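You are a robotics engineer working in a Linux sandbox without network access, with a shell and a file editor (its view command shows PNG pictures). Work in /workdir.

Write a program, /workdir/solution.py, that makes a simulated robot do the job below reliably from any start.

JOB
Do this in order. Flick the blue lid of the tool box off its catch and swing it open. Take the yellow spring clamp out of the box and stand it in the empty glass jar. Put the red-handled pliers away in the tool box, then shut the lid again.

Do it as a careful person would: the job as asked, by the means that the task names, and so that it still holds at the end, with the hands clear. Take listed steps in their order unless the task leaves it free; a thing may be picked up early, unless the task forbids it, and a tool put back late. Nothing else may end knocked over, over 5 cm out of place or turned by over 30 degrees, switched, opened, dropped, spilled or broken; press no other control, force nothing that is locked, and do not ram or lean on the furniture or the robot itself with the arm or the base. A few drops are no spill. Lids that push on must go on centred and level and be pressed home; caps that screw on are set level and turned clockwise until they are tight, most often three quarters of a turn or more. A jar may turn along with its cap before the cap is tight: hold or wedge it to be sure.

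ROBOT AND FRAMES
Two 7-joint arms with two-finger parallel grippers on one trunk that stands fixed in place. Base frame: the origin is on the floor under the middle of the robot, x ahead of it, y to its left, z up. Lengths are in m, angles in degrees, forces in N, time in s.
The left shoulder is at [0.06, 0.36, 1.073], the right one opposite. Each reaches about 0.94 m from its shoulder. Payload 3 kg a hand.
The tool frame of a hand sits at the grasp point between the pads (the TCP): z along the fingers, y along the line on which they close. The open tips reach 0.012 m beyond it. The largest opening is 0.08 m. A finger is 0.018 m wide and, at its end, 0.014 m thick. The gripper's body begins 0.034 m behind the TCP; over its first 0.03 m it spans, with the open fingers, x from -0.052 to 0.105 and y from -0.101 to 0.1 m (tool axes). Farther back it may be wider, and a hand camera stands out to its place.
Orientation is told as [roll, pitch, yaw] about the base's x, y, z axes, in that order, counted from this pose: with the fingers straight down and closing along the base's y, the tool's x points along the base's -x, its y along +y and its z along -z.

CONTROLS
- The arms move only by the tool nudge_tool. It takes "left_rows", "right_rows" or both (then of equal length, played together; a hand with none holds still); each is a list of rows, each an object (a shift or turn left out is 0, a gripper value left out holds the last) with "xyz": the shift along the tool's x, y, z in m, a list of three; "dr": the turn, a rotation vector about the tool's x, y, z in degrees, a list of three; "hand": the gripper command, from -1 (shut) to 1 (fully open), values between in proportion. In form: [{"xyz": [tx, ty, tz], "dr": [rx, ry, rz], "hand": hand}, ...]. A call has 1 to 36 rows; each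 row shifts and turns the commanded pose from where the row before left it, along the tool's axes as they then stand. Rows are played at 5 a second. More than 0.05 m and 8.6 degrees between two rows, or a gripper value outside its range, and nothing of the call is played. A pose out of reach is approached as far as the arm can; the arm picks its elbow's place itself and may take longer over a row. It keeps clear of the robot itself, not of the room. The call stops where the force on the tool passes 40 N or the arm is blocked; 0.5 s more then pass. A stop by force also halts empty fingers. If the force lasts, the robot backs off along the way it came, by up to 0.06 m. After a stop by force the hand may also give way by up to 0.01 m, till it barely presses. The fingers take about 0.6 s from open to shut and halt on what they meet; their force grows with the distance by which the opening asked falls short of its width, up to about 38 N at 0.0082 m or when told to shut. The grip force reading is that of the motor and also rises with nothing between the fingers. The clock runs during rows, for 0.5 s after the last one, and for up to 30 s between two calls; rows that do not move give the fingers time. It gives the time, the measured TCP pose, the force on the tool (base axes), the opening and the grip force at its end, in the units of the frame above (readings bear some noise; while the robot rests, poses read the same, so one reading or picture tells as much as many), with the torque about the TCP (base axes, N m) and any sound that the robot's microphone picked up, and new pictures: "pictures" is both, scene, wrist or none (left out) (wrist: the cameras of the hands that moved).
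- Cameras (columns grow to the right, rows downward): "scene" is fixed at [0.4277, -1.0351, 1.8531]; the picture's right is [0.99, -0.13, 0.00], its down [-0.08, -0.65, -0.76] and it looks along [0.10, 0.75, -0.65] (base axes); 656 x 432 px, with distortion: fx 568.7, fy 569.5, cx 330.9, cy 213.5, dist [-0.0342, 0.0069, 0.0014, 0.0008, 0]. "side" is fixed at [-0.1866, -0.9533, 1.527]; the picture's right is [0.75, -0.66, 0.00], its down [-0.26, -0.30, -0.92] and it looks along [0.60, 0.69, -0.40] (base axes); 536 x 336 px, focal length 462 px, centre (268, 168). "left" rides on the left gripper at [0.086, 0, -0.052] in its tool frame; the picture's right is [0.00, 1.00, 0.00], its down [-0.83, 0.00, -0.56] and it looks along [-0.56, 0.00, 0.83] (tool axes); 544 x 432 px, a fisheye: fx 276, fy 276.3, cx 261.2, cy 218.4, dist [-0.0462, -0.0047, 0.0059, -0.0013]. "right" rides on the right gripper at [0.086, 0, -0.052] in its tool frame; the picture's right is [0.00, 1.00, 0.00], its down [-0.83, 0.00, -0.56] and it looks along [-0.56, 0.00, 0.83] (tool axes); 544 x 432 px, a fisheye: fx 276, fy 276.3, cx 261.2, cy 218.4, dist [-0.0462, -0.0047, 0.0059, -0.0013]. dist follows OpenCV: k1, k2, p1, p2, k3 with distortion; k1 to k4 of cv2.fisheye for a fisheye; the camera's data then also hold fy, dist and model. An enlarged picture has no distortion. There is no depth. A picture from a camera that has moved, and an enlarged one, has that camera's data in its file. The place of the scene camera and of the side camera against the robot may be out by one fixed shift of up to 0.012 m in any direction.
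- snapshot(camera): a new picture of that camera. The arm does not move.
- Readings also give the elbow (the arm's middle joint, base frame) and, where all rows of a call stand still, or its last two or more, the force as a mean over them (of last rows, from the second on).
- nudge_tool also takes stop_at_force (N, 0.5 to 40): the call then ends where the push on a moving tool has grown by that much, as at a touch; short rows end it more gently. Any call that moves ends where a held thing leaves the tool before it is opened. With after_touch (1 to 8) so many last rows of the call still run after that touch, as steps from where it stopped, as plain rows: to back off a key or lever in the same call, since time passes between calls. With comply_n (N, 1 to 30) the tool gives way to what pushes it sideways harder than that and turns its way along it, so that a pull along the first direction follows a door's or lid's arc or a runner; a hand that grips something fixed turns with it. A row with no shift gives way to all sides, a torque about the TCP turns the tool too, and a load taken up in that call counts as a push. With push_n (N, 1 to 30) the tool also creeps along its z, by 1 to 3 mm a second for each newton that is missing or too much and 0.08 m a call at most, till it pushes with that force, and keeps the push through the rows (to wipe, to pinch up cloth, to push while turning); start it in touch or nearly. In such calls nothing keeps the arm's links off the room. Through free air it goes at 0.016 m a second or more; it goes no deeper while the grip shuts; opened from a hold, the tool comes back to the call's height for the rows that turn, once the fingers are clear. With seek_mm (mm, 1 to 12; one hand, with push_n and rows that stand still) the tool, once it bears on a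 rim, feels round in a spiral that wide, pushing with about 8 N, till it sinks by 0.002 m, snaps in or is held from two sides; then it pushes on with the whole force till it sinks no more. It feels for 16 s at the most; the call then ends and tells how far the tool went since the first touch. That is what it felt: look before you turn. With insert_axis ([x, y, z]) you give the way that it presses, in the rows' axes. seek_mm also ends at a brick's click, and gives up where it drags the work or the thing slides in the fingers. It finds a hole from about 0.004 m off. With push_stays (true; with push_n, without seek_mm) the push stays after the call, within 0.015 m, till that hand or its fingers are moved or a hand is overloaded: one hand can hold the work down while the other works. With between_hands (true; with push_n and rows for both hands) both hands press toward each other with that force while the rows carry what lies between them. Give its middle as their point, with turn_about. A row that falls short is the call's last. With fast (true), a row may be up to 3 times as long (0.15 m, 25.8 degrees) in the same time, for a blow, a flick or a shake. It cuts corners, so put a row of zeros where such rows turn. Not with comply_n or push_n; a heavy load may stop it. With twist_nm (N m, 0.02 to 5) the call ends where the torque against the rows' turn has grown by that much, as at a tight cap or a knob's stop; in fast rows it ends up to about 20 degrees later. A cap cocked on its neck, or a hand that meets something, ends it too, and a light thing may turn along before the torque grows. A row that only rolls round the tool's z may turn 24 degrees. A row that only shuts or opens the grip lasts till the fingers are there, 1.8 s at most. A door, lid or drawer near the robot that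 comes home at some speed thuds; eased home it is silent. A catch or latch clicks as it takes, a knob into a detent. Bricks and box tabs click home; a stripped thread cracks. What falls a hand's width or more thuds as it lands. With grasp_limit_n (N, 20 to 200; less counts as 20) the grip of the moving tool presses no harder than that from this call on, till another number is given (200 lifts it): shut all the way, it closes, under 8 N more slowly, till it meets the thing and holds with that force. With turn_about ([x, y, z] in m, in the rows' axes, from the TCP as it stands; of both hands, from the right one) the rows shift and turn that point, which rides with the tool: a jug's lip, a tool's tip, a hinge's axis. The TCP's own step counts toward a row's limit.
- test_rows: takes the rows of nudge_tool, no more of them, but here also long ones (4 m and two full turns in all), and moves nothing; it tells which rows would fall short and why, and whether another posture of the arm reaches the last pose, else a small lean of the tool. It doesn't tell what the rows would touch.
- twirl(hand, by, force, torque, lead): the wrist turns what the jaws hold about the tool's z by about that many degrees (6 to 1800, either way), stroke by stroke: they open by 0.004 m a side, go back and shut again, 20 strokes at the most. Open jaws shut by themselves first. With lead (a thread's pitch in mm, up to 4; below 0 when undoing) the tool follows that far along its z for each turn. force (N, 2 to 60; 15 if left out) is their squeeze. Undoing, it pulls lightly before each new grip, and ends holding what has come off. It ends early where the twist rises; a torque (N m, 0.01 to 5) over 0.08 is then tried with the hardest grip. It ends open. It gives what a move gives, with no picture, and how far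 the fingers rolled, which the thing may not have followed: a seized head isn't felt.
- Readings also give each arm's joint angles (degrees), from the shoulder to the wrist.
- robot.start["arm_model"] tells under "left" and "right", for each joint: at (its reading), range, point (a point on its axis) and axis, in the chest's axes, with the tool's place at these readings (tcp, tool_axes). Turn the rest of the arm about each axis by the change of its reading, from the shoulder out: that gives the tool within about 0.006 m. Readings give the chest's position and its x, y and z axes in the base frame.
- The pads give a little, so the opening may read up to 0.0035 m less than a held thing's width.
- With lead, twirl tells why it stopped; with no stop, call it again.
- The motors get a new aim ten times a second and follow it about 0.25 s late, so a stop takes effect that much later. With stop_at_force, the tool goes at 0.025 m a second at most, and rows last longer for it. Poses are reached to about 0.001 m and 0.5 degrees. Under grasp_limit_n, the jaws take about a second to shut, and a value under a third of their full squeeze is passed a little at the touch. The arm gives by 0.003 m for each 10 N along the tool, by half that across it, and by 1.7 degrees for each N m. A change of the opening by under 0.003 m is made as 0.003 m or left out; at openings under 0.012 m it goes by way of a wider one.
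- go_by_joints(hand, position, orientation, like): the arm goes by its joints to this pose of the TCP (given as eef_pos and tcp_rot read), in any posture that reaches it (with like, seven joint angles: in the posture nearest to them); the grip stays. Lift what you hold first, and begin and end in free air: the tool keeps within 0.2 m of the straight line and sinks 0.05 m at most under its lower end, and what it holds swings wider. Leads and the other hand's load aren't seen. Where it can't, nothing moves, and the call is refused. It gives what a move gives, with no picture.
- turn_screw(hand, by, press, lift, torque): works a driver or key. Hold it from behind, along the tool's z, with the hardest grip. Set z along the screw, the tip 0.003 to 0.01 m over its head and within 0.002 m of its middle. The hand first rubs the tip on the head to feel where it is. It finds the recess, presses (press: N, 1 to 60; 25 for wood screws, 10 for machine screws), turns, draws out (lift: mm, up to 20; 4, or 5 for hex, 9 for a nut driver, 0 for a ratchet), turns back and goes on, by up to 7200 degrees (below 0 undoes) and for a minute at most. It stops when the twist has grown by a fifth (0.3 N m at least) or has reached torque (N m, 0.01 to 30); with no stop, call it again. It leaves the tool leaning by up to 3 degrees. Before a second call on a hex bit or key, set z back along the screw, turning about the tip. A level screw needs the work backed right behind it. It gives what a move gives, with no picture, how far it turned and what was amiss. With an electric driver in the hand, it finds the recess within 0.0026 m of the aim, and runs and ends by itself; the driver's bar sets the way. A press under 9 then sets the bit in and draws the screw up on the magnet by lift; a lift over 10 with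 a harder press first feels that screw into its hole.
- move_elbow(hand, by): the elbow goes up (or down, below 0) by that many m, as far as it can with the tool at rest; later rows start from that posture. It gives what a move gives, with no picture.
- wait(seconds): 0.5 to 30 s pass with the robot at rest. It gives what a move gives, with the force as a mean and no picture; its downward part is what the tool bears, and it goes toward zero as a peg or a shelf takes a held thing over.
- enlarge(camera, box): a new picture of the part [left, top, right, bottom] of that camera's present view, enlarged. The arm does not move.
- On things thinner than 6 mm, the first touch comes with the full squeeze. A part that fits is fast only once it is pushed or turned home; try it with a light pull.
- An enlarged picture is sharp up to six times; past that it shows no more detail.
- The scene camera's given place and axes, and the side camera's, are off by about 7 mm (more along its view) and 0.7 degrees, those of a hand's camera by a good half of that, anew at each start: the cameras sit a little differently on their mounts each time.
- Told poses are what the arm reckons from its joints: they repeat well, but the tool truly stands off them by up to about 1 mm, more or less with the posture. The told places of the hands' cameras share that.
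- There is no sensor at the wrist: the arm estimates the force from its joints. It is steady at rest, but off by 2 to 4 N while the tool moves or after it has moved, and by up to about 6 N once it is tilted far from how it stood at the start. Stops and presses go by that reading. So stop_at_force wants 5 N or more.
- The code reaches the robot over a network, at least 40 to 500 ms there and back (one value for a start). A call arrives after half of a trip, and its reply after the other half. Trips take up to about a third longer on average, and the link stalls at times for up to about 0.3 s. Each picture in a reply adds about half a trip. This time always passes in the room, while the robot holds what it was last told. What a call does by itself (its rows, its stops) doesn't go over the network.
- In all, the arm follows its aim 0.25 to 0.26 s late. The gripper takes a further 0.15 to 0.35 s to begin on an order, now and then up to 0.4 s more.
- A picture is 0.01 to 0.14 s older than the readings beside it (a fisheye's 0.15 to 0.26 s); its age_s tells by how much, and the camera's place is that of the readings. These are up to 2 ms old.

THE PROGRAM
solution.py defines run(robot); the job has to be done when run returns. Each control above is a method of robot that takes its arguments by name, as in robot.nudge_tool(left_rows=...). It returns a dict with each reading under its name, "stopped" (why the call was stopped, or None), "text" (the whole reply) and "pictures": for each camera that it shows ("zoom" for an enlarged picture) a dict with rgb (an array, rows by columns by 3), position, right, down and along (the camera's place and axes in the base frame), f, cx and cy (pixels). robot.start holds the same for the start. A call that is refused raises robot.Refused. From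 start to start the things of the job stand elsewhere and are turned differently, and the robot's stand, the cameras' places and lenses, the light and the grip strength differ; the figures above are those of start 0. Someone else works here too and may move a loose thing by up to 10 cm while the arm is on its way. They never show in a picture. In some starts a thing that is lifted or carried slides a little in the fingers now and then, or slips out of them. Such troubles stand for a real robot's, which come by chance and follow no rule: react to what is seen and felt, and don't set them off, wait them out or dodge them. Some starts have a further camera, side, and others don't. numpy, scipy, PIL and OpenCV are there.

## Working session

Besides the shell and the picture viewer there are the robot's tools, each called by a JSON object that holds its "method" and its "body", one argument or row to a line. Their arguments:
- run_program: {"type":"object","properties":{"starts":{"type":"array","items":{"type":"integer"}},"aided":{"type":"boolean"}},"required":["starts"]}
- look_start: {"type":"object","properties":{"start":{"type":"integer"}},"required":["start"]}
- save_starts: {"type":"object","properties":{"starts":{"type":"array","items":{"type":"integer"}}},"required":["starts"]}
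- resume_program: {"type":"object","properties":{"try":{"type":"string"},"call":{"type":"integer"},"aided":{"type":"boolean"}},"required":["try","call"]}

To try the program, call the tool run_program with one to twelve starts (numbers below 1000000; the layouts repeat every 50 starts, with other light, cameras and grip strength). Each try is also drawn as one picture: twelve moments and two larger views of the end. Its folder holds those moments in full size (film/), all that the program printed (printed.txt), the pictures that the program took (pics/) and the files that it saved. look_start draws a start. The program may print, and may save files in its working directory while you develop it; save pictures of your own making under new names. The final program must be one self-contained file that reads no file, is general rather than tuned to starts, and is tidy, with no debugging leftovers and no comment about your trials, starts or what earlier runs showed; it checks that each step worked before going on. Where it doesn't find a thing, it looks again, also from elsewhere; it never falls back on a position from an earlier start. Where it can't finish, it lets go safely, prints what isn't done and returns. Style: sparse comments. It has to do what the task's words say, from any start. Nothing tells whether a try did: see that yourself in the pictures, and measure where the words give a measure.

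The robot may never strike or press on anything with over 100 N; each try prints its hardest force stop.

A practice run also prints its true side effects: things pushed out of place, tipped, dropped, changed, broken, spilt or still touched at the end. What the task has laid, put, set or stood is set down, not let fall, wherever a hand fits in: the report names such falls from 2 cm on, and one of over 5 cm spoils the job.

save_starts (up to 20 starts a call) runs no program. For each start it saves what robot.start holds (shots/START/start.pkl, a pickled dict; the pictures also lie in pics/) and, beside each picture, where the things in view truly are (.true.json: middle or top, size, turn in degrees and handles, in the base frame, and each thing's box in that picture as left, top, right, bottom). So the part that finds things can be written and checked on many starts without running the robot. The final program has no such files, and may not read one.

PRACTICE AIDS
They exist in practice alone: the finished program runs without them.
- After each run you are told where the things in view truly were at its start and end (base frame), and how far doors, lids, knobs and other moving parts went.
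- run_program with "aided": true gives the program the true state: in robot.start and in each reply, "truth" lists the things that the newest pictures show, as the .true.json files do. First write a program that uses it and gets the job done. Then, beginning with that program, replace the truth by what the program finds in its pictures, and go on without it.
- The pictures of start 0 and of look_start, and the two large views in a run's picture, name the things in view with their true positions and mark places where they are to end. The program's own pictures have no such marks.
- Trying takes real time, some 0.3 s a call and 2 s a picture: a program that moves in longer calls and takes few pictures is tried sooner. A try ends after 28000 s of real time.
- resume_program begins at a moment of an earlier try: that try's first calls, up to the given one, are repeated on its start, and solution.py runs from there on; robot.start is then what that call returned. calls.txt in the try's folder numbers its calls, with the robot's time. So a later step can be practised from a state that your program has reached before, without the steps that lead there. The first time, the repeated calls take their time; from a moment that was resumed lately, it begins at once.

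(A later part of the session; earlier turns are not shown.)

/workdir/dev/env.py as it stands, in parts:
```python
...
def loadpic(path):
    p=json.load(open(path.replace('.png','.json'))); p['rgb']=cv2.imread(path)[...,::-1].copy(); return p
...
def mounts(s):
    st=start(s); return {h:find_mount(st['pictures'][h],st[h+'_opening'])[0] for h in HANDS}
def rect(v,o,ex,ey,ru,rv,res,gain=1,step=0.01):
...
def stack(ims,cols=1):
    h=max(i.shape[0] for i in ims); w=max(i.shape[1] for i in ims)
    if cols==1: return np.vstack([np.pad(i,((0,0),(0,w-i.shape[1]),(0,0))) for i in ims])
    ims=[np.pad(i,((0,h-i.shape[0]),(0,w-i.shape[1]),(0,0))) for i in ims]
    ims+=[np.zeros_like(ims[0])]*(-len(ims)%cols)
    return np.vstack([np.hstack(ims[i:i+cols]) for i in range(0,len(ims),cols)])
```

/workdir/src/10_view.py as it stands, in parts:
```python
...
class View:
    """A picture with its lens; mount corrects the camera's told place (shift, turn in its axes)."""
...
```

View /tmp/m.png

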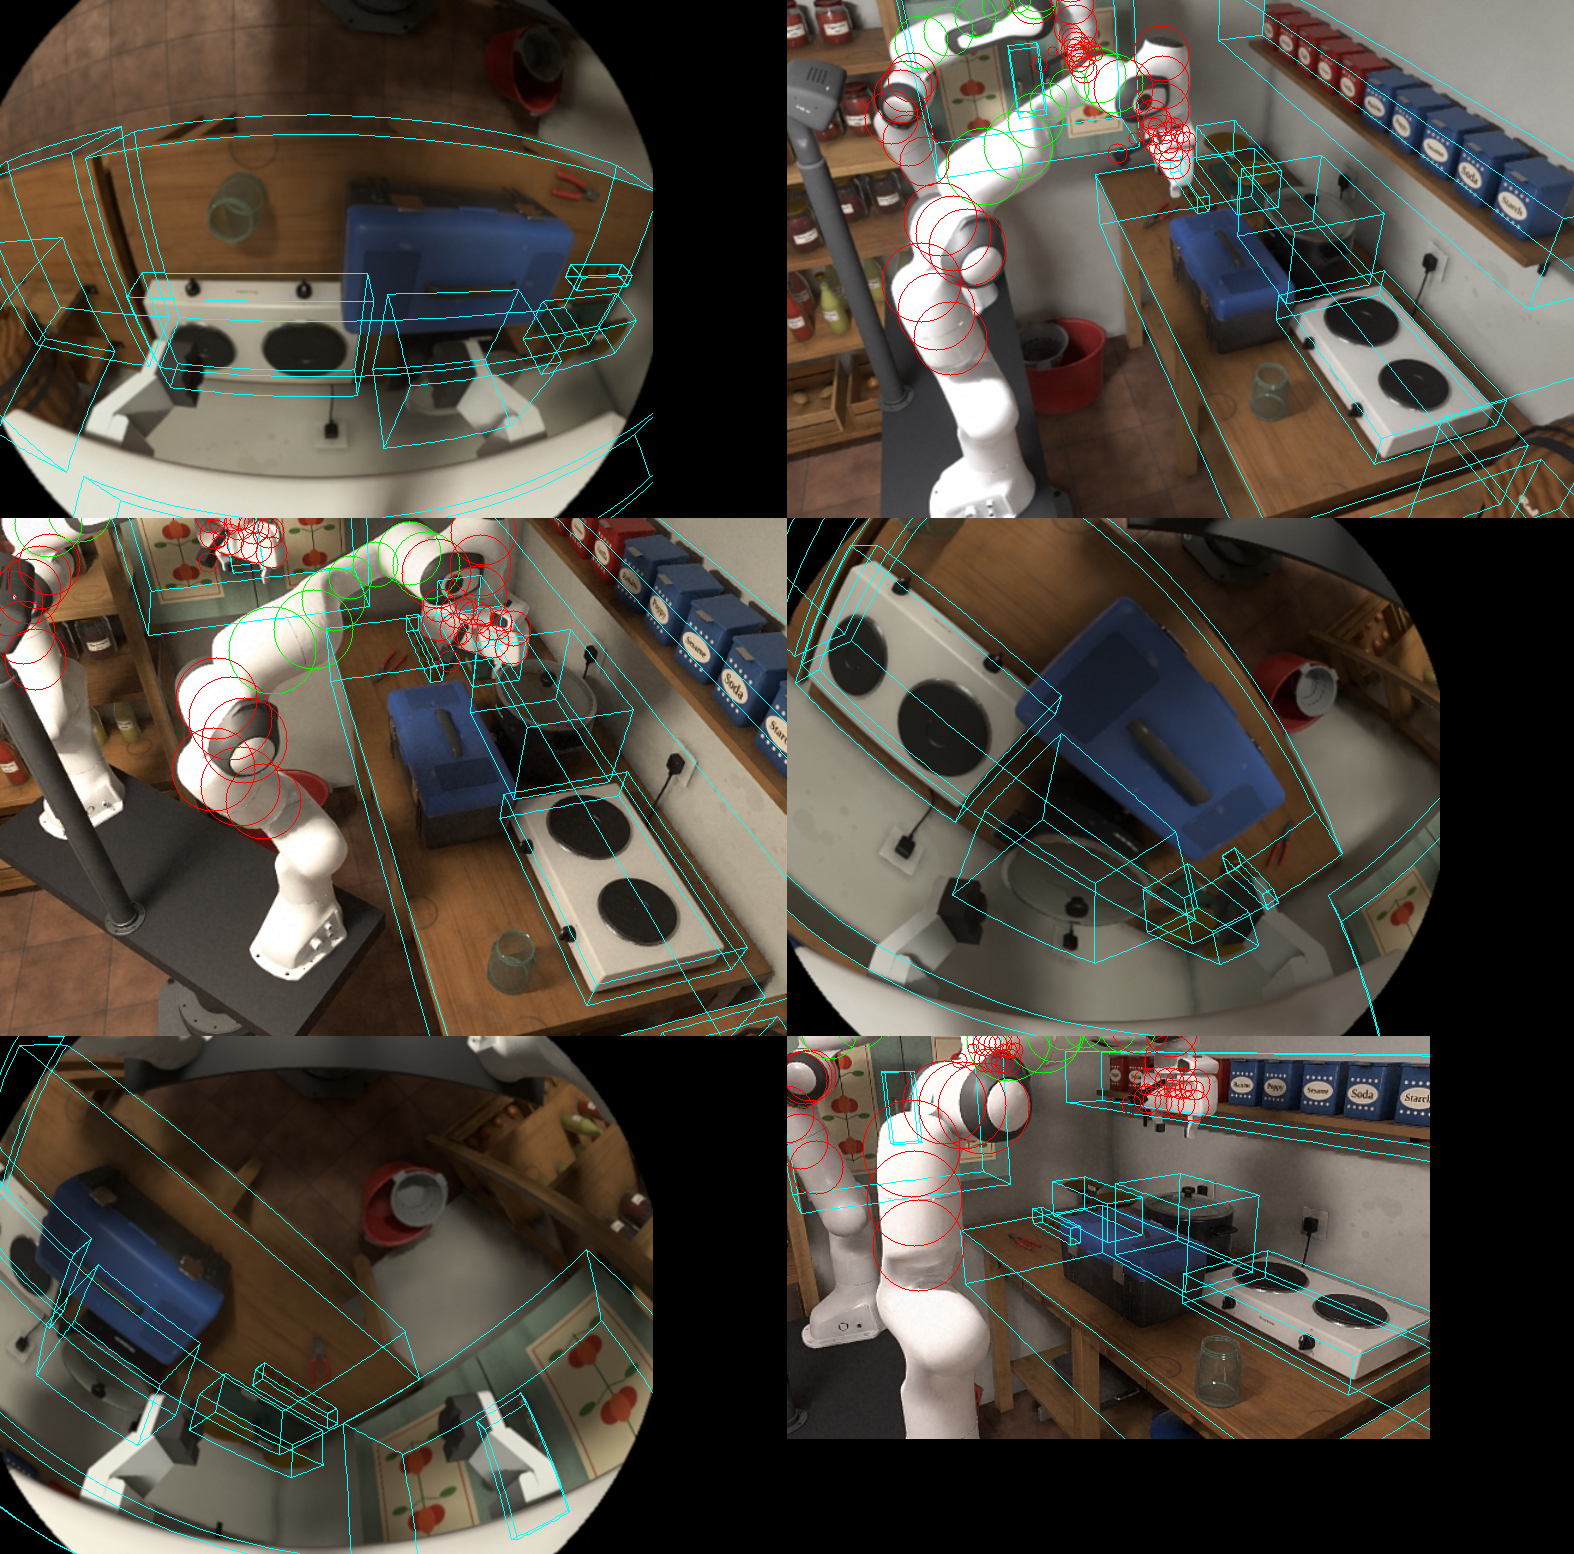

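```bash
cd /workdir; ls runs/020_start0/pics/*left.png runs/019_start0/pics/*right.png | tr '\n' ' '; cat > /tmp/t.py <<'E'
exec(open('dev/env.py').read())
m=mounts(0); ims=[]
L=sorted(glob.glob('runs/020_start0/pics/*left.png'))
for f in L[:2]:
    v=View(loadpic(f),m['left'])
    ims.append(rect(v,[0.666,-0.001,0.943],[0,1,0],[1,0,0],(0.22,-0.22),(0.13,-0.13),0.00055,2))
for f in (L[0],'runs/015_start0/pics/033_right.png'):
    v=View(loadpic(f),m['left' if 'left' in f else 'right']); H=np.array([0.666+0.106,-0.001,0.944]); Q=rot('y',105)
    ims.append(rect(v,H,[0,1,0],Q@[-1,0,0],(0.22,-0.22),(0.24,-0.02),0.00055,2))
v=View(loadpic(L[-1]),m['left']); Q=rot('z',86)
ims.append(rect(v,[0.556,0.346,0.828],Q@[1,0,0],Q@[0,1,0],(-0.11,0.11),(0.065,-0.065),0.000275,1.5))
v=View(loadpic(L[-2]),m['left']); Q=rot('z',86)
ims.append(rect(v,[0.556,0.346,0.828],Q@[1,0,0],Q@[0,1,0],(-0.11,0.11),(0.065,-0.065),0.000275,1.5))
cv2.imwrite('/tmp/m.png',stack(ims,2))
E
python3 /tmp/t.py
```

```text
runs/019_start0/pics/063_right.png runs/019_start0/pics/065_right.png runs/019_start0/pics/068_right.png runs/019_start0/pics/070_right.png runs/019_start0/pics/073_right.png runs/019_start0/pics/075_right.png runs/019_start0/pics/078_right.png runs/019_start0/pics/081_right.png runs/019_start0/pics/084_right.png runs/019_start0/pics/086_right.png runs/020_start0/pics/093_left.png runs/020_start0/pics/096_left.png runs/020_start0/pics/098_left.png runs/020_start0/pics/102_left.png runs/020_start0/pics/105_left.png runs/020_start0/pics/108_left.png runs/020_start0/pics/110_left.png runs/020_start0/pics/113_left.png 
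```

View /tmp/m.png

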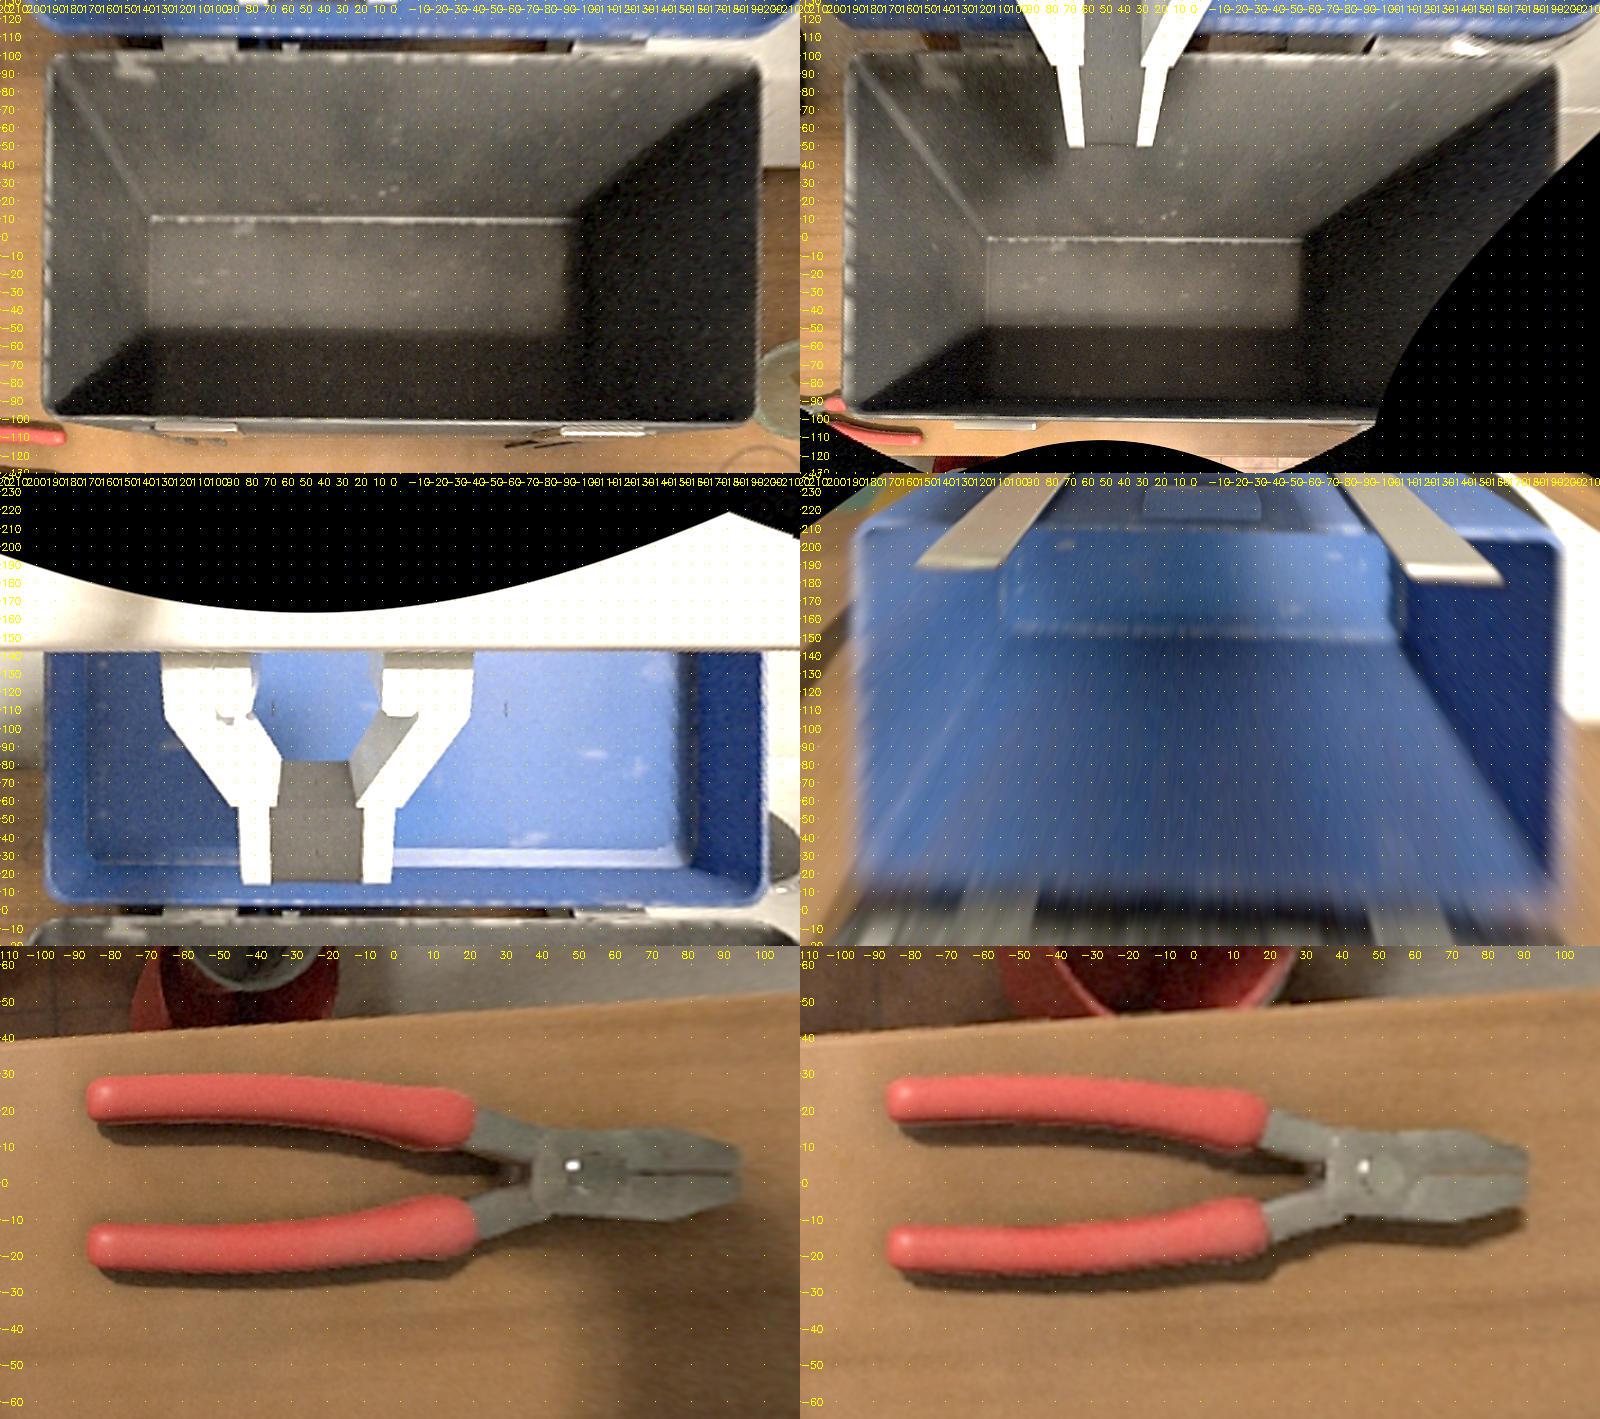

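```bash
cd /workdir && ls && ls src dev runs && cat src/00_head.py src/10_view.py
```

```text
dev
pics
runs
shots
solution.py
src
start0
dev:
base0.py
cam.py
e1.py
e10.py
e11.py
e12.py
e13.py
e14.py
e15.py
e16.py
e2.py
e3.py
e4.py
e5.py
e6.py
e7.py
e8.py
e9.py
env.py
kin.py
mont.py
summ.py

runs:
004_start0
005_start0
006_start0
007_start0
008_start0
009_start0
010_start0
011_start0
011_start2
011_start7
012_start0
013_start0
014_start0
015_start0
016_start0
017_start0
018_start0
019_start0
020_start0

src:
00_head.py
10_view.py
30_arm.py
"""Open the tool box, stand its spring clamp in the jar, put the pliers in the box and shut it."""
import itertools
import warnings

import cv2
import numpy as np
from scipy.spatial.transform import Rotation, Slerp

warnings.filterwarnings("ignore", message="Gimbal lock")

HANDS = ("right", "left")
UP = np.array([0.0, 0.0, 1.0])
FINGERS_DOWN = np.diag([-1.0, 1.0, -1.0])
FULL_OPENING = 0.08
TABLE_Z = 0.82


class Trouble(Exception):
    """A step that could not be done."""


# ---------------------------------------------------------------- geometry

def rot(axis, degrees):
    return Rotation.from_euler(axis, degrees, degrees=True).as_matrix()


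def rotvec(degrees):
    return Rotation.from_rotvec(degrees, degrees=True).as_matrix()


def turn_between(a, b):
    return Rotation.from_matrix(a.T @ b).as_rotvec(degrees=True)


def unit(v):
    return v / np.maximum(np.linalg.norm(v, axis=-1, keepdims=True), 1e-12)


def wrap(degrees):
    return (degrees + 180.0) % 360.0 - 180.0


def place(where, points):
    """Points of a thing that stands at where = (x, y, yaw), in the base frame."""
    return np.asarray(points, float) @ rot("z", where[2]).T + [where[0], where[1], 0.0]


def local(where, points):
    return (np.asarray(points, float) - [where[0], where[1], 0.0]) @ rot("z", where[2])


def lattice(*axes):
    return np.stack(np.meshgrid(*axes, indexing="ij"), -1).reshape(-1, len(axes))


def span(half, step):
    count = int(round(half / step))
    return np.arange(-count, count + 1) * step


# ---------------------------------------------------------------- pictures

class View:
    """A picture with its lens; mount corrects the camera's told place (shift, turn in its axes)."""

    def __init__(self, picture, mount=np.zeros(6)):
        self.rgb = np.asarray(picture["rgb"])
        u, _, v = np.linalg.svd(np.array([picture[k] for k in ("right", "down", "along")], float))
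        self.position = np.array(picture["position"], float) + mount[:3] @ (u @ v)
        self.axes = rotvec(mount[3:]).T @ (u @ v)
        self.focal = np.array([picture["f"], picture.get("fy", picture["f"])], float)
        self.centre = np.array([picture["cx"], picture["cy"]], float)
        self.dist = np.array(picture.get("dist", np.zeros(5)), float)
        self.fisheye = picture.get("model") == "fisheye"
        self.log = np.log(cv2.GaussianBlur(self.rgb.astype(np.float32), (0, 0), 0.8) + 8)

    def pixels(self, rays):
        k = self.dist
        if self.fisheye:
            side = np.hypot(rays[..., 0], rays[..., 1]) + 1e-12
            angle = np.arctan2(side, rays[..., 2])
            a2 = angle * angle
            scale = angle * (1 + a2 * (k[0] + a2 * (k[1] + a2 * (k[2] + a2 * k[3])))) / side
            return rays[..., :2] * scale[..., None] * self.focal + self.centre
        flat = rays[..., :2] / np.maximum(rays[..., 2:], 1e-3)
        r2 = np.minimum((flat * flat).sum(-1, keepdims=True), 2.0)
        return flat * (1 + r2 * (k[0] + r2 * k[1])) * self.focal + self.centre

    def project(self, points):
        return self.pixels((np.asarray(points, float) - self.position) @ self.axes.T)

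    def inside(self, uv, border=3):
        height, width = self.rgb.shape[:2]
        ok = (uv > border).all(-1) & (uv[..., 0] < width - border) & (uv[..., 1] < height - border)
        if self.fisheye:
            ok &= np.linalg.norm(uv - self.centre, axis=-1) < 0.96 * self.focal[0]
        return ok

    def contrast(self, red, green, blue):
        return self.log @ np.array([red, green, blue], np.float32)

    def plan(self, image, centre, half, z, step):
        """The image as a map of the level z; returns it with the x, y of its cells."""
        xs, ys = centre[0] + span(half, step), centre[1] + span(half, step)
        cells = lattice(xs, ys, [z]).reshape(len(xs), len(ys), 3)
        uv = self.project(cells)
        return np.where(self.inside(uv), sample(image, uv), 0).astype(np.float32), cells[..., :2]


def sample(image, uv):
    flat = np.ascontiguousarray(uv, np.float32).reshape(-1, 2)
    padded = np.pad(flat, ((0, -len(flat) % 256), (0, 0))).reshape(-1, 256, 2)
    values = cv2.remap(image, padded, None, cv2.INTER_LINEAR, borderMode=cv2.BORDER_REPLICATE)
    return values.ravel()[:len(flat)].reshape(uv.shape[:-1])


def edge(start, end, high_side, count):
    """Points along an edge, each with a neighbour along it and one on its high side."""
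    start, end = np.array(start, float), np.array(end, float)
    points = start + np.outer((np.arange(count) + 0.5) / count, end - start)
    return np.stack([points, points + 0.001 * unit(end - start), points + 0.001 * np.array(high_side)], 1)


def both_sides(*edges):
    edges = np.concatenate(edges)
    return np.concatenate([edges, edges * [1, -1, 1]])


def edge_normals(uv):
    along = unit(uv[..., 1, :] - uv[..., 0, :])
    normal = np.stack([-along[..., 1], along[..., 0]], -1)
    return normal * np.sign(((uv[..., 2, :] - uv[..., 0, :]) * normal).sum(-1, keepdims=True))


def edge_steps(image, uv, reach):
    normal = edge_normals(uv)
    return sample(image, uv[..., 0, :] + reach * normal) - sample(image, uv[..., 0, :] - reach * normal)


def fit_edges(image, pixels_of, guess, sigma, reaches, least, usable=None, either=False, ridge=False):
    """Adjusts the parameters till the edges lie on steps (or ridges) of the image.

    Returns them with the share of the usable edge points that agree."""
    x, sigma = np.array(guess, float), np.array(sigma, float)
    agree = 0.0
    for reach in reaches:
        uv = pixels_of(x)
        at, normal = uv[:, 0], edge_normals(uv)
        ok = np.ones(len(at), bool) if usable is None else usable(at)
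        if ok.sum() < 10:
            return x, 0.0
        offsets = span(reach + 2.5, 0.5)
        profile = sample(image, at[:, None] + offsets[:, None] * normal[:, None])
        if ridge:
            answer = profile[:, 5:-5] - (profile[:, :-10] + profile[:, 10:]) / 2
        else:
            answer = profile[:, 8:-2] - profile[:, 2:-8]
        answer = np.where(np.reshape(either, (-1, 1)), np.abs(answer), answer)
        offsets = offsets[5:-5]
        best = (answer * np.exp(-0.5 * (offsets / reach) ** 2))[:, 1:-1].argmax(1) + 1
        before, peak, after = (answer[np.arange(len(at)), best + d] for d in (-1, 0, 1))
        miss = offsets[best] + np.clip(0.25 * (after - before) / np.maximum(2 * peak - before - after, 1e-6), -1, 1)
        trust = ok * np.clip(peak / least - 0.5, 0, 1)
        slope = np.stack([((pixels_of(x + 0.01 * d)[:, 0] - at) * normal).sum(-1) * 100 for d in np.diag(sigma)], 1)
        step = np.zeros(len(x))
        for scale in (reach, reach / 2, max(reach / 4, 0.7), max(reach / 4, 0.7)):
            weight = trust / (1 + ((miss - slope @ step) / scale) ** 2) ** 2 / 2
            step = np.linalg.solve(slope.T * weight @ slope + np.eye(len(x)),
                                   slope.T @ (weight * miss) - (x - guess) / sigma)
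        x += step * sigma
        agree = ((np.abs(miss - slope @ step) < 1.5) & (trust > 0.3)).sum() / ok.sum()
    return x, agree


# ---------------------------------------------------------------- hand cameras

CAMERA_PLACE = np.array([0.0864, 0.0, -0.0517])
CAMERA_AXES = np.array([[0.0, 1.0, 0.0], [-0.827, 0.0, -0.5622], [-0.5622, 0.0, 0.827]])


def finger_edges(opening):
    """Edges of the fingers in the tool frame, and which of them may be lighter on either side."""
    y = opening / 2
    pad = both_sides(edge([0.0088, y + 0.0092, -0.004], [0.0088, y + 0.0092, 0.0098], [0, 1, 0], 14),
                     edge([0.0075, y + 0.008, -0.0046], [-0.008, y + 0.008, -0.0046], [0, 1, 0], 12))
    rim = both_sides(edge([0.0088, y + 0.0144, -0.004], [0.0088, y + 0.0144, 0.0098], [0, 1, 0], 6),
                     edge([0.0088, y + 0.001, 0.0108], [0.0088, y + 0.0135, 0.0108], [0, 0, 1], 8),
                     edge([-0.0088, y + 0.001, -0.0046], [-0.0088, y + 0.007, -0.0046], [0, 0, 1], 4),
                     edge([0.0088, y + 0.0166, -0.0062], [0.0088, y + 0.0258, -0.0195], [0, 1, 0], 6))
    return np.concatenate([pad, rim]), np.arange(len(pad) + len(rim)) >= len(pad)


def find_mount(picture, opening):
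    """How a hand camera sits off its told place, from where it sees its own fingers."""
    view = View(picture)
    grey = view.contrast(1 / 3, 1 / 3, 1 / 3)
    edges, either = finger_edges(opening)
    rays = (edges - CAMERA_PLACE) @ CAMERA_AXES.T
    shifts = lattice(*[span(0.0091, 0.0007)] * 3)
    steps = edge_steps(grey, view.pixels(rays[::2] - shifts[:, None, None]), 2.0)
    score = np.clip(np.where(either[::2], np.abs(steps), steps), -0.3, 0.3).mean(1)
    guess = np.append(shifts[score.argmax()], 0.0)
    x, agree = fit_edges(grey, lambda x: view.pixels((rays - x[:3]) @ rot("z", x[3])), guess,
                         [0.003, 0.003, 0.003, 0.4], (4, 3, 2, 2), 0.08, either=either)
    return np.array([*x[:3], 0.0, 0.0, x[3]]), agree
```

```bash
cd /workdir && cat src/30_arm.py dev/env.py dev/mont.py && cat dev/base0.py
```

```text
# ---------------------------------------------------------------- arms

class Arm:
    """Kinematics of one arm, for many postures at a time, and balls that cover it."""

    def __init__(self, start, hand):
        model = start["arm_model"][hand]
        chest, origin = np.array(start["chest axes"], float).T, np.array(start["chest position"], float)
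        self.zero = np.array(model["at"], float)
        self.low, self.high = np.array(model["range"], float).T
        self.points = np.array(model["point"]) @ chest.T + origin
        self.axes = unit(np.array(model["axis"]) @ chest.T)
        self.tcp = chest @ model["tcp"] + origin
        self.tool = chest @ np.array(model["tool_axes"]).T
        self.cross = np.cross(np.eye(3), self.axes[:, None])
        self.cover()

    def cover(self):
        shoulder, elbow, wrist = self.points[[1, 3, 5]]
        upper = self.axes[2] * np.sign(self.axes[2] @ (elbow - shoulder))
        fore = self.axes[4] * np.sign(self.axes[4] @ (wrist - elbow))
        finger = self.tool[:, 2]
        hub = self.tcp + finger * ((wrist - self.tcp) @ finger)
        bulge = unit(np.cross(hub - wrist, finger))
        balls = [(2, shoulder + d * upper, 0.068) for d in (0.12, 0.19)]
        balls += [(3, shoulder + 0.26 * upper, 0.068)]
        balls += [(4, elbow + d * self.axes[3], 0.064) for d in (-0.055, 0, 0.055)]
        balls += [(5, wrist - d * fore + b * bulge, r) for d, b, r in (
            (0.29, 0, 0.064), (0.22, 0.005, 0.06), (0.16, 0.05, 0.05), (0.11, 0.085, 0.036),
            (0.06, 0.09, 0.038), (0, 0.08, 0.054), (0, 0.03, 0.055))]
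        balls += [(6, wrist, 0.055)] + [(6, hub + d * finger, 0.052) for d in (-0.045, 0.01, 0.065)]
        self.hand_from = len(balls)
        hand = [((0, y, z), 0.031) for y in (-0.072, -0.036, 0, 0.036, 0.072) for z in (-0.062, -0.1)]
        hand += [((-0.036, y, -0.085), 0.02) for y in (-0.035, 0, 0.035)]
        hand += [((0.093, 0, -0.063), 0.02), ((0.058, 0, -0.09), 0.012)]
        balls += [(7, self.tcp + self.tool @ at, r) for at, r in hand]
        self.link = np.array([b[0] for b in balls])
        self.centres = np.array([b[1] for b in balls])
        self.radii = np.array([b[2] for b in balls])

    def links(self, q):
        angle = np.radians(np.atleast_2d(q) - self.zero)[..., None, None]
        own = np.eye(3) + np.sin(angle) * self.cross + (1 - np.cos(angle)) * (self.cross @ self.cross)
        shift = self.points - np.einsum("nkij,kj->nki", own, self.points)
        turns, shifts = [np.tile(np.eye(3), (len(own), 1, 1))], [np.zeros((len(own), 3))]
        for k in range(7):
            shifts.append(shifts[-1] + np.einsum("nij,nj->ni", turns[-1], shift[:, k]))
            turns.append(turns[-1] @ own[:, k])
        return np.stack(turns, 1), np.stack(shifts, 1)

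    def forward(self, q):
        """TCP places, tool axes and Jacobians (turns weighted as 0.25 m a radian)."""
        turns, shifts = self.links(q)
        tcp = turns[:, 7] @ self.tcp + shifts[:, 7]
        points = np.einsum("nkij,kj->nki", turns[:, :7], self.points) + shifts[:, :7]
        axes = np.einsum("nkij,kj->nki", turns[:, :7], self.axes)
        jacobian = np.concatenate([np.cross(axes, tcp[:, None] - points), 0.25 * axes], -1)
        return tcp, turns[:, 7] @ self.tool, jacobian.transpose(0, 2, 1)

    def balls(self, q):
        turns, shifts = self.links(q)
        return np.einsum("nkij,kj->nki", turns[:, self.link], self.centres) + shifts[:, self.link]

    def solve(self, position, axes, q, rounds):
        """Postures near q that reach the poses, and which of them got there."""
        q = np.atleast_2d(q).astype(float)
        for left in range(rounds, -1, -1):
            tcp, tool, jacobian = self.forward(q)
            turn = Rotation.from_matrix(axes @ tool.transpose(0, 2, 1)).as_rotvec()
            error = np.concatenate([position - tcp, 0.25 * turn], -1)
            size = np.linalg.norm(error, axis=1)
            if not left or size.max() < 1e-4:
                return q, size < 5e-4
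            square = jacobian @ jacobian.transpose(0, 2, 1) + 1e-4 * np.eye(6)
            step = np.degrees(np.einsum("nik,ni->nk", jacobian, np.linalg.solve(square, error[..., None])[..., 0]))
            step *= np.minimum(1, 20 / np.maximum(np.abs(step).max(1, keepdims=True), 1e-9))
            q = np.clip(q + step, self.low, self.high)

    def strain(self, q):
        """Grows near the joints' limits and near singular postures."""
        margin = np.minimum(q - self.low, self.high - q)
        weakest = np.linalg.svd(self.forward(q)[2], compute_uv=False)[:, -1]
        return (np.clip(1 - margin / 18, 0, 1) ** 2).sum(1) * 4 + np.clip(1 - weakest / 0.06, 0, 1) ** 2 * 4


import pickle,json,glob,sys,time
for f in sorted(glob.glob('/workdir/src/[0-8]*.py')): exec(compile(open(f).read(),f,'exec'))
np.set_printoptions(precision=4,suppress=True,linewidth=200)
def loadpic(path):
    p=json.load(open(path.replace('.png','.json'))); p['rgb']=cv2.imread(path)[...,::-1].copy(); return p
def start(s): return pickle.load(open(f'/workdir/shots/{s}/start.pkl','rb'))
def mounts(s):
    st=start(s); return {h:find_mount(st['pictures'][h],st[h+'_opening'])[0] for h in HANDS}
def rect(v,o,ex,ey,ru,rv,res,gain=1,step=0.01):
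    us=np.arange(ru[0],ru[1],res*np.sign(ru[1]-ru[0])); vs=np.arange(rv[0],rv[1],res*np.sign(rv[1]-rv[0]))
    g=np.array(o)+us[None,:,None]*np.array(ex)+vs[:,None,None]*np.array(ey)
    uv=v.project(g).astype(np.float32)
    im=cv2.remap(v.rgb,uv[...,0],uv[...,1],cv2.INTER_CUBIC)
    im=np.clip(255*(im[...,::-1]/255.*gain)**0.7,0,255).astype(np.uint8).copy()
    U=[(i,a) for a in np.arange(-1,1.5,step) for i in [np.abs(us-a).argmin()] if abs(us[i]-a)<res]
    V=[(i,a) for a in np.arange(-1,1.5,step) for i in [np.abs(vs-a).argmin()] if abs(vs[i]-a)<res]
    for i,a in U:
        cv2.putText(im,'%d'%round(a*1000),(int(i)-10,12),0,0.33,(0,255,255))
        for j,b in V: im[j,i]=(0,255,255)
    for j,b in V: cv2.putText(im,'%d'%round(b*1000),(1,int(j)+4),0,0.33,(0,255,255))
    return im
def stack(ims,cols=1):
    h=max(i.shape[0] for i in ims); w=max(i.shape[1] for i in ims)
    if cols==1: return np.vstack([np.pad(i,((0,0),(0,w-i.shape[1]),(0,0))) for i in ims])
    ims=[np.pad(i,((0,h-i.shape[0]),(0,w-i.shape[1]),(0,0))) for i in ims]
    ims+=[np.zeros_like(ims[0])]*(-len(ims)%cols)
    return np.vstack([np.hstack(ims[i:i+cols]) for i in range(0,len(ims),cols)])
import sys,cv2,numpy as np
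def mont(files,out,cols=3,scale=1.0):
    ims=[cv2.imread(f) if isinstance(f,str) else f for f in files]
    ims=[cv2.resize(i,None,fx=scale,fy=scale,interpolation=cv2.INTER_CUBIC if scale>1 else cv2.INTER_AREA) for i in ims]
    h=max(i.shape[0] for i in ims);w=max(i.shape[1] for i in ims)
    rows=(len(ims)+cols-1)//cols
    M=np.zeros((rows*h,cols*w,3),np.uint8)
    for k,i in enumerate(ims):
        M[k//cols*h:k//cols*h+i.shape[0],k%cols*w:k%cols*w+i.shape[1]]=i
    cv2.imwrite(out,M)
if __name__=='__main__':
    mont(sys.argv[4:],sys.argv[1],int(sys.argv[2]),float(sys.argv[3]))
import pickle
import numpy as np, cv2
from scipy.spatial.transform import Rotation as Rot
R0=np.diag([-1.,1,-1])
def rpy(r,p,y): return Rot.from_euler('xyz',[r,p,y],degrees=True).as_matrix()@R0
def to_rpy(R): return Rot.from_matrix(R@R0).as_euler('xyz',degrees=True)
class Rig:
    def __init__(s,robot):
        s.r=robot; s.last=robot.start; s.n=0; s.st=dict(robot.start); s.cmd={}
    def take(s,r):
        s.last=r; s.st.update(r); return r
    def pose(s,h): return np.array(s.st[h+'_eef_pos']),rpy(*s.st[h+'_tcp_rot'])
    def rows(s,h,way,step=0.03,ang=7,hand=None):
        p,R=s.cmd.get(h) or s.pose(h); rows=[]
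        for q,Q in way:
            q=np.array(q,float); Q=R if Q is None else Q
            rv=Rot.from_matrix(R.T@Q).as_rotvec(degrees=True)
            n=max(1,int(np.ceil(max(np.linalg.norm(q-p)/step,np.linalg.norm(rv)/ang))))
            d=(q-p)/n; dR=Rot.from_rotvec(rv/n,degrees=True).as_matrix()
            for i in range(n):
                row={'xyz':(R.T@d).tolist(),'dr':(rv/n).tolist()}
                if hand is not None: row['hand']=hand
                rows.append(row); R=R@dR
            p=q
        s.end=(p,R)
        return rows
    def go(s,h,*way,step=0.03,ang=7,hand=None,quiet=False,**kw):
        rows=s.rows(h,way,step,ang,hand)
        for i in range(0,len(rows),36):
            r=s.take(s.r.nudge_tool(**{h+'_rows':rows[i:i+36]},**kw))
            if r['stopped']: break
        s.cmd[h]=None if r['stopped'] else s.end
        if not quiet: s.say(h)
        return r
    def say(s,h):
        r=s.last
        print(h,r['clock'],r[h+'_eef_pos'],r[h+'_tcp_rot'],'F',r[h+'_ft_force'],'op',r[h+'_opening'],r[h+'_finger_force'],'q',r[h+'_joint angles'],r['stopped'],r.get('sound',''))
    def grip(s,h,v,**kw):
        r=s.take(s.r.nudge_tool(**{h+'_rows':[{'hand':v}]*2},**kw)); s.say(h); return r
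    def snap(s,c,name):
        r=s.r.snapshot(camera=c); p=r['pictures'][c]
        pickle.dump((p,r.get('truth')),open(f'{name}.pkl','wb')); return p
    def zoom(s,c,box,name):
        r=s.r.enlarge(camera=c,box=box); p=r['pictures']['zoom']
        pickle.dump((p,r.get('truth')),open(f'{name}.pkl','wb')); return p
def Rz(d): return Rot.from_euler('z',d,degrees=True).as_matrix()
def Ry(d): return Rot.from_euler('y',d,degrees=True).as_matrix()
def Rx(d): return Rot.from_euler('x',d,degrees=True).as_matrix()
def extra(r): return [l for l in r['text'].split('\n') if not l.startswith(('left','right','chest','clock'))]
def tr(r,names=('tool box lid','tool box')):
    return [{k:v for k,v in t.items() if k not in ('moves','shut_open','box')} for t in r.get('truth') or [] if t['name'] in names]
def joints(g,h,p,R,like):
    r=g.take(g.r.go_by_joints(hand=h,position=[float(v) for v in p],orientation=to_rpy(R).tolist(),like=[float(v) for v in like])); g.say(h); g.cmd[h]=None; print(extra(r)); return r
```

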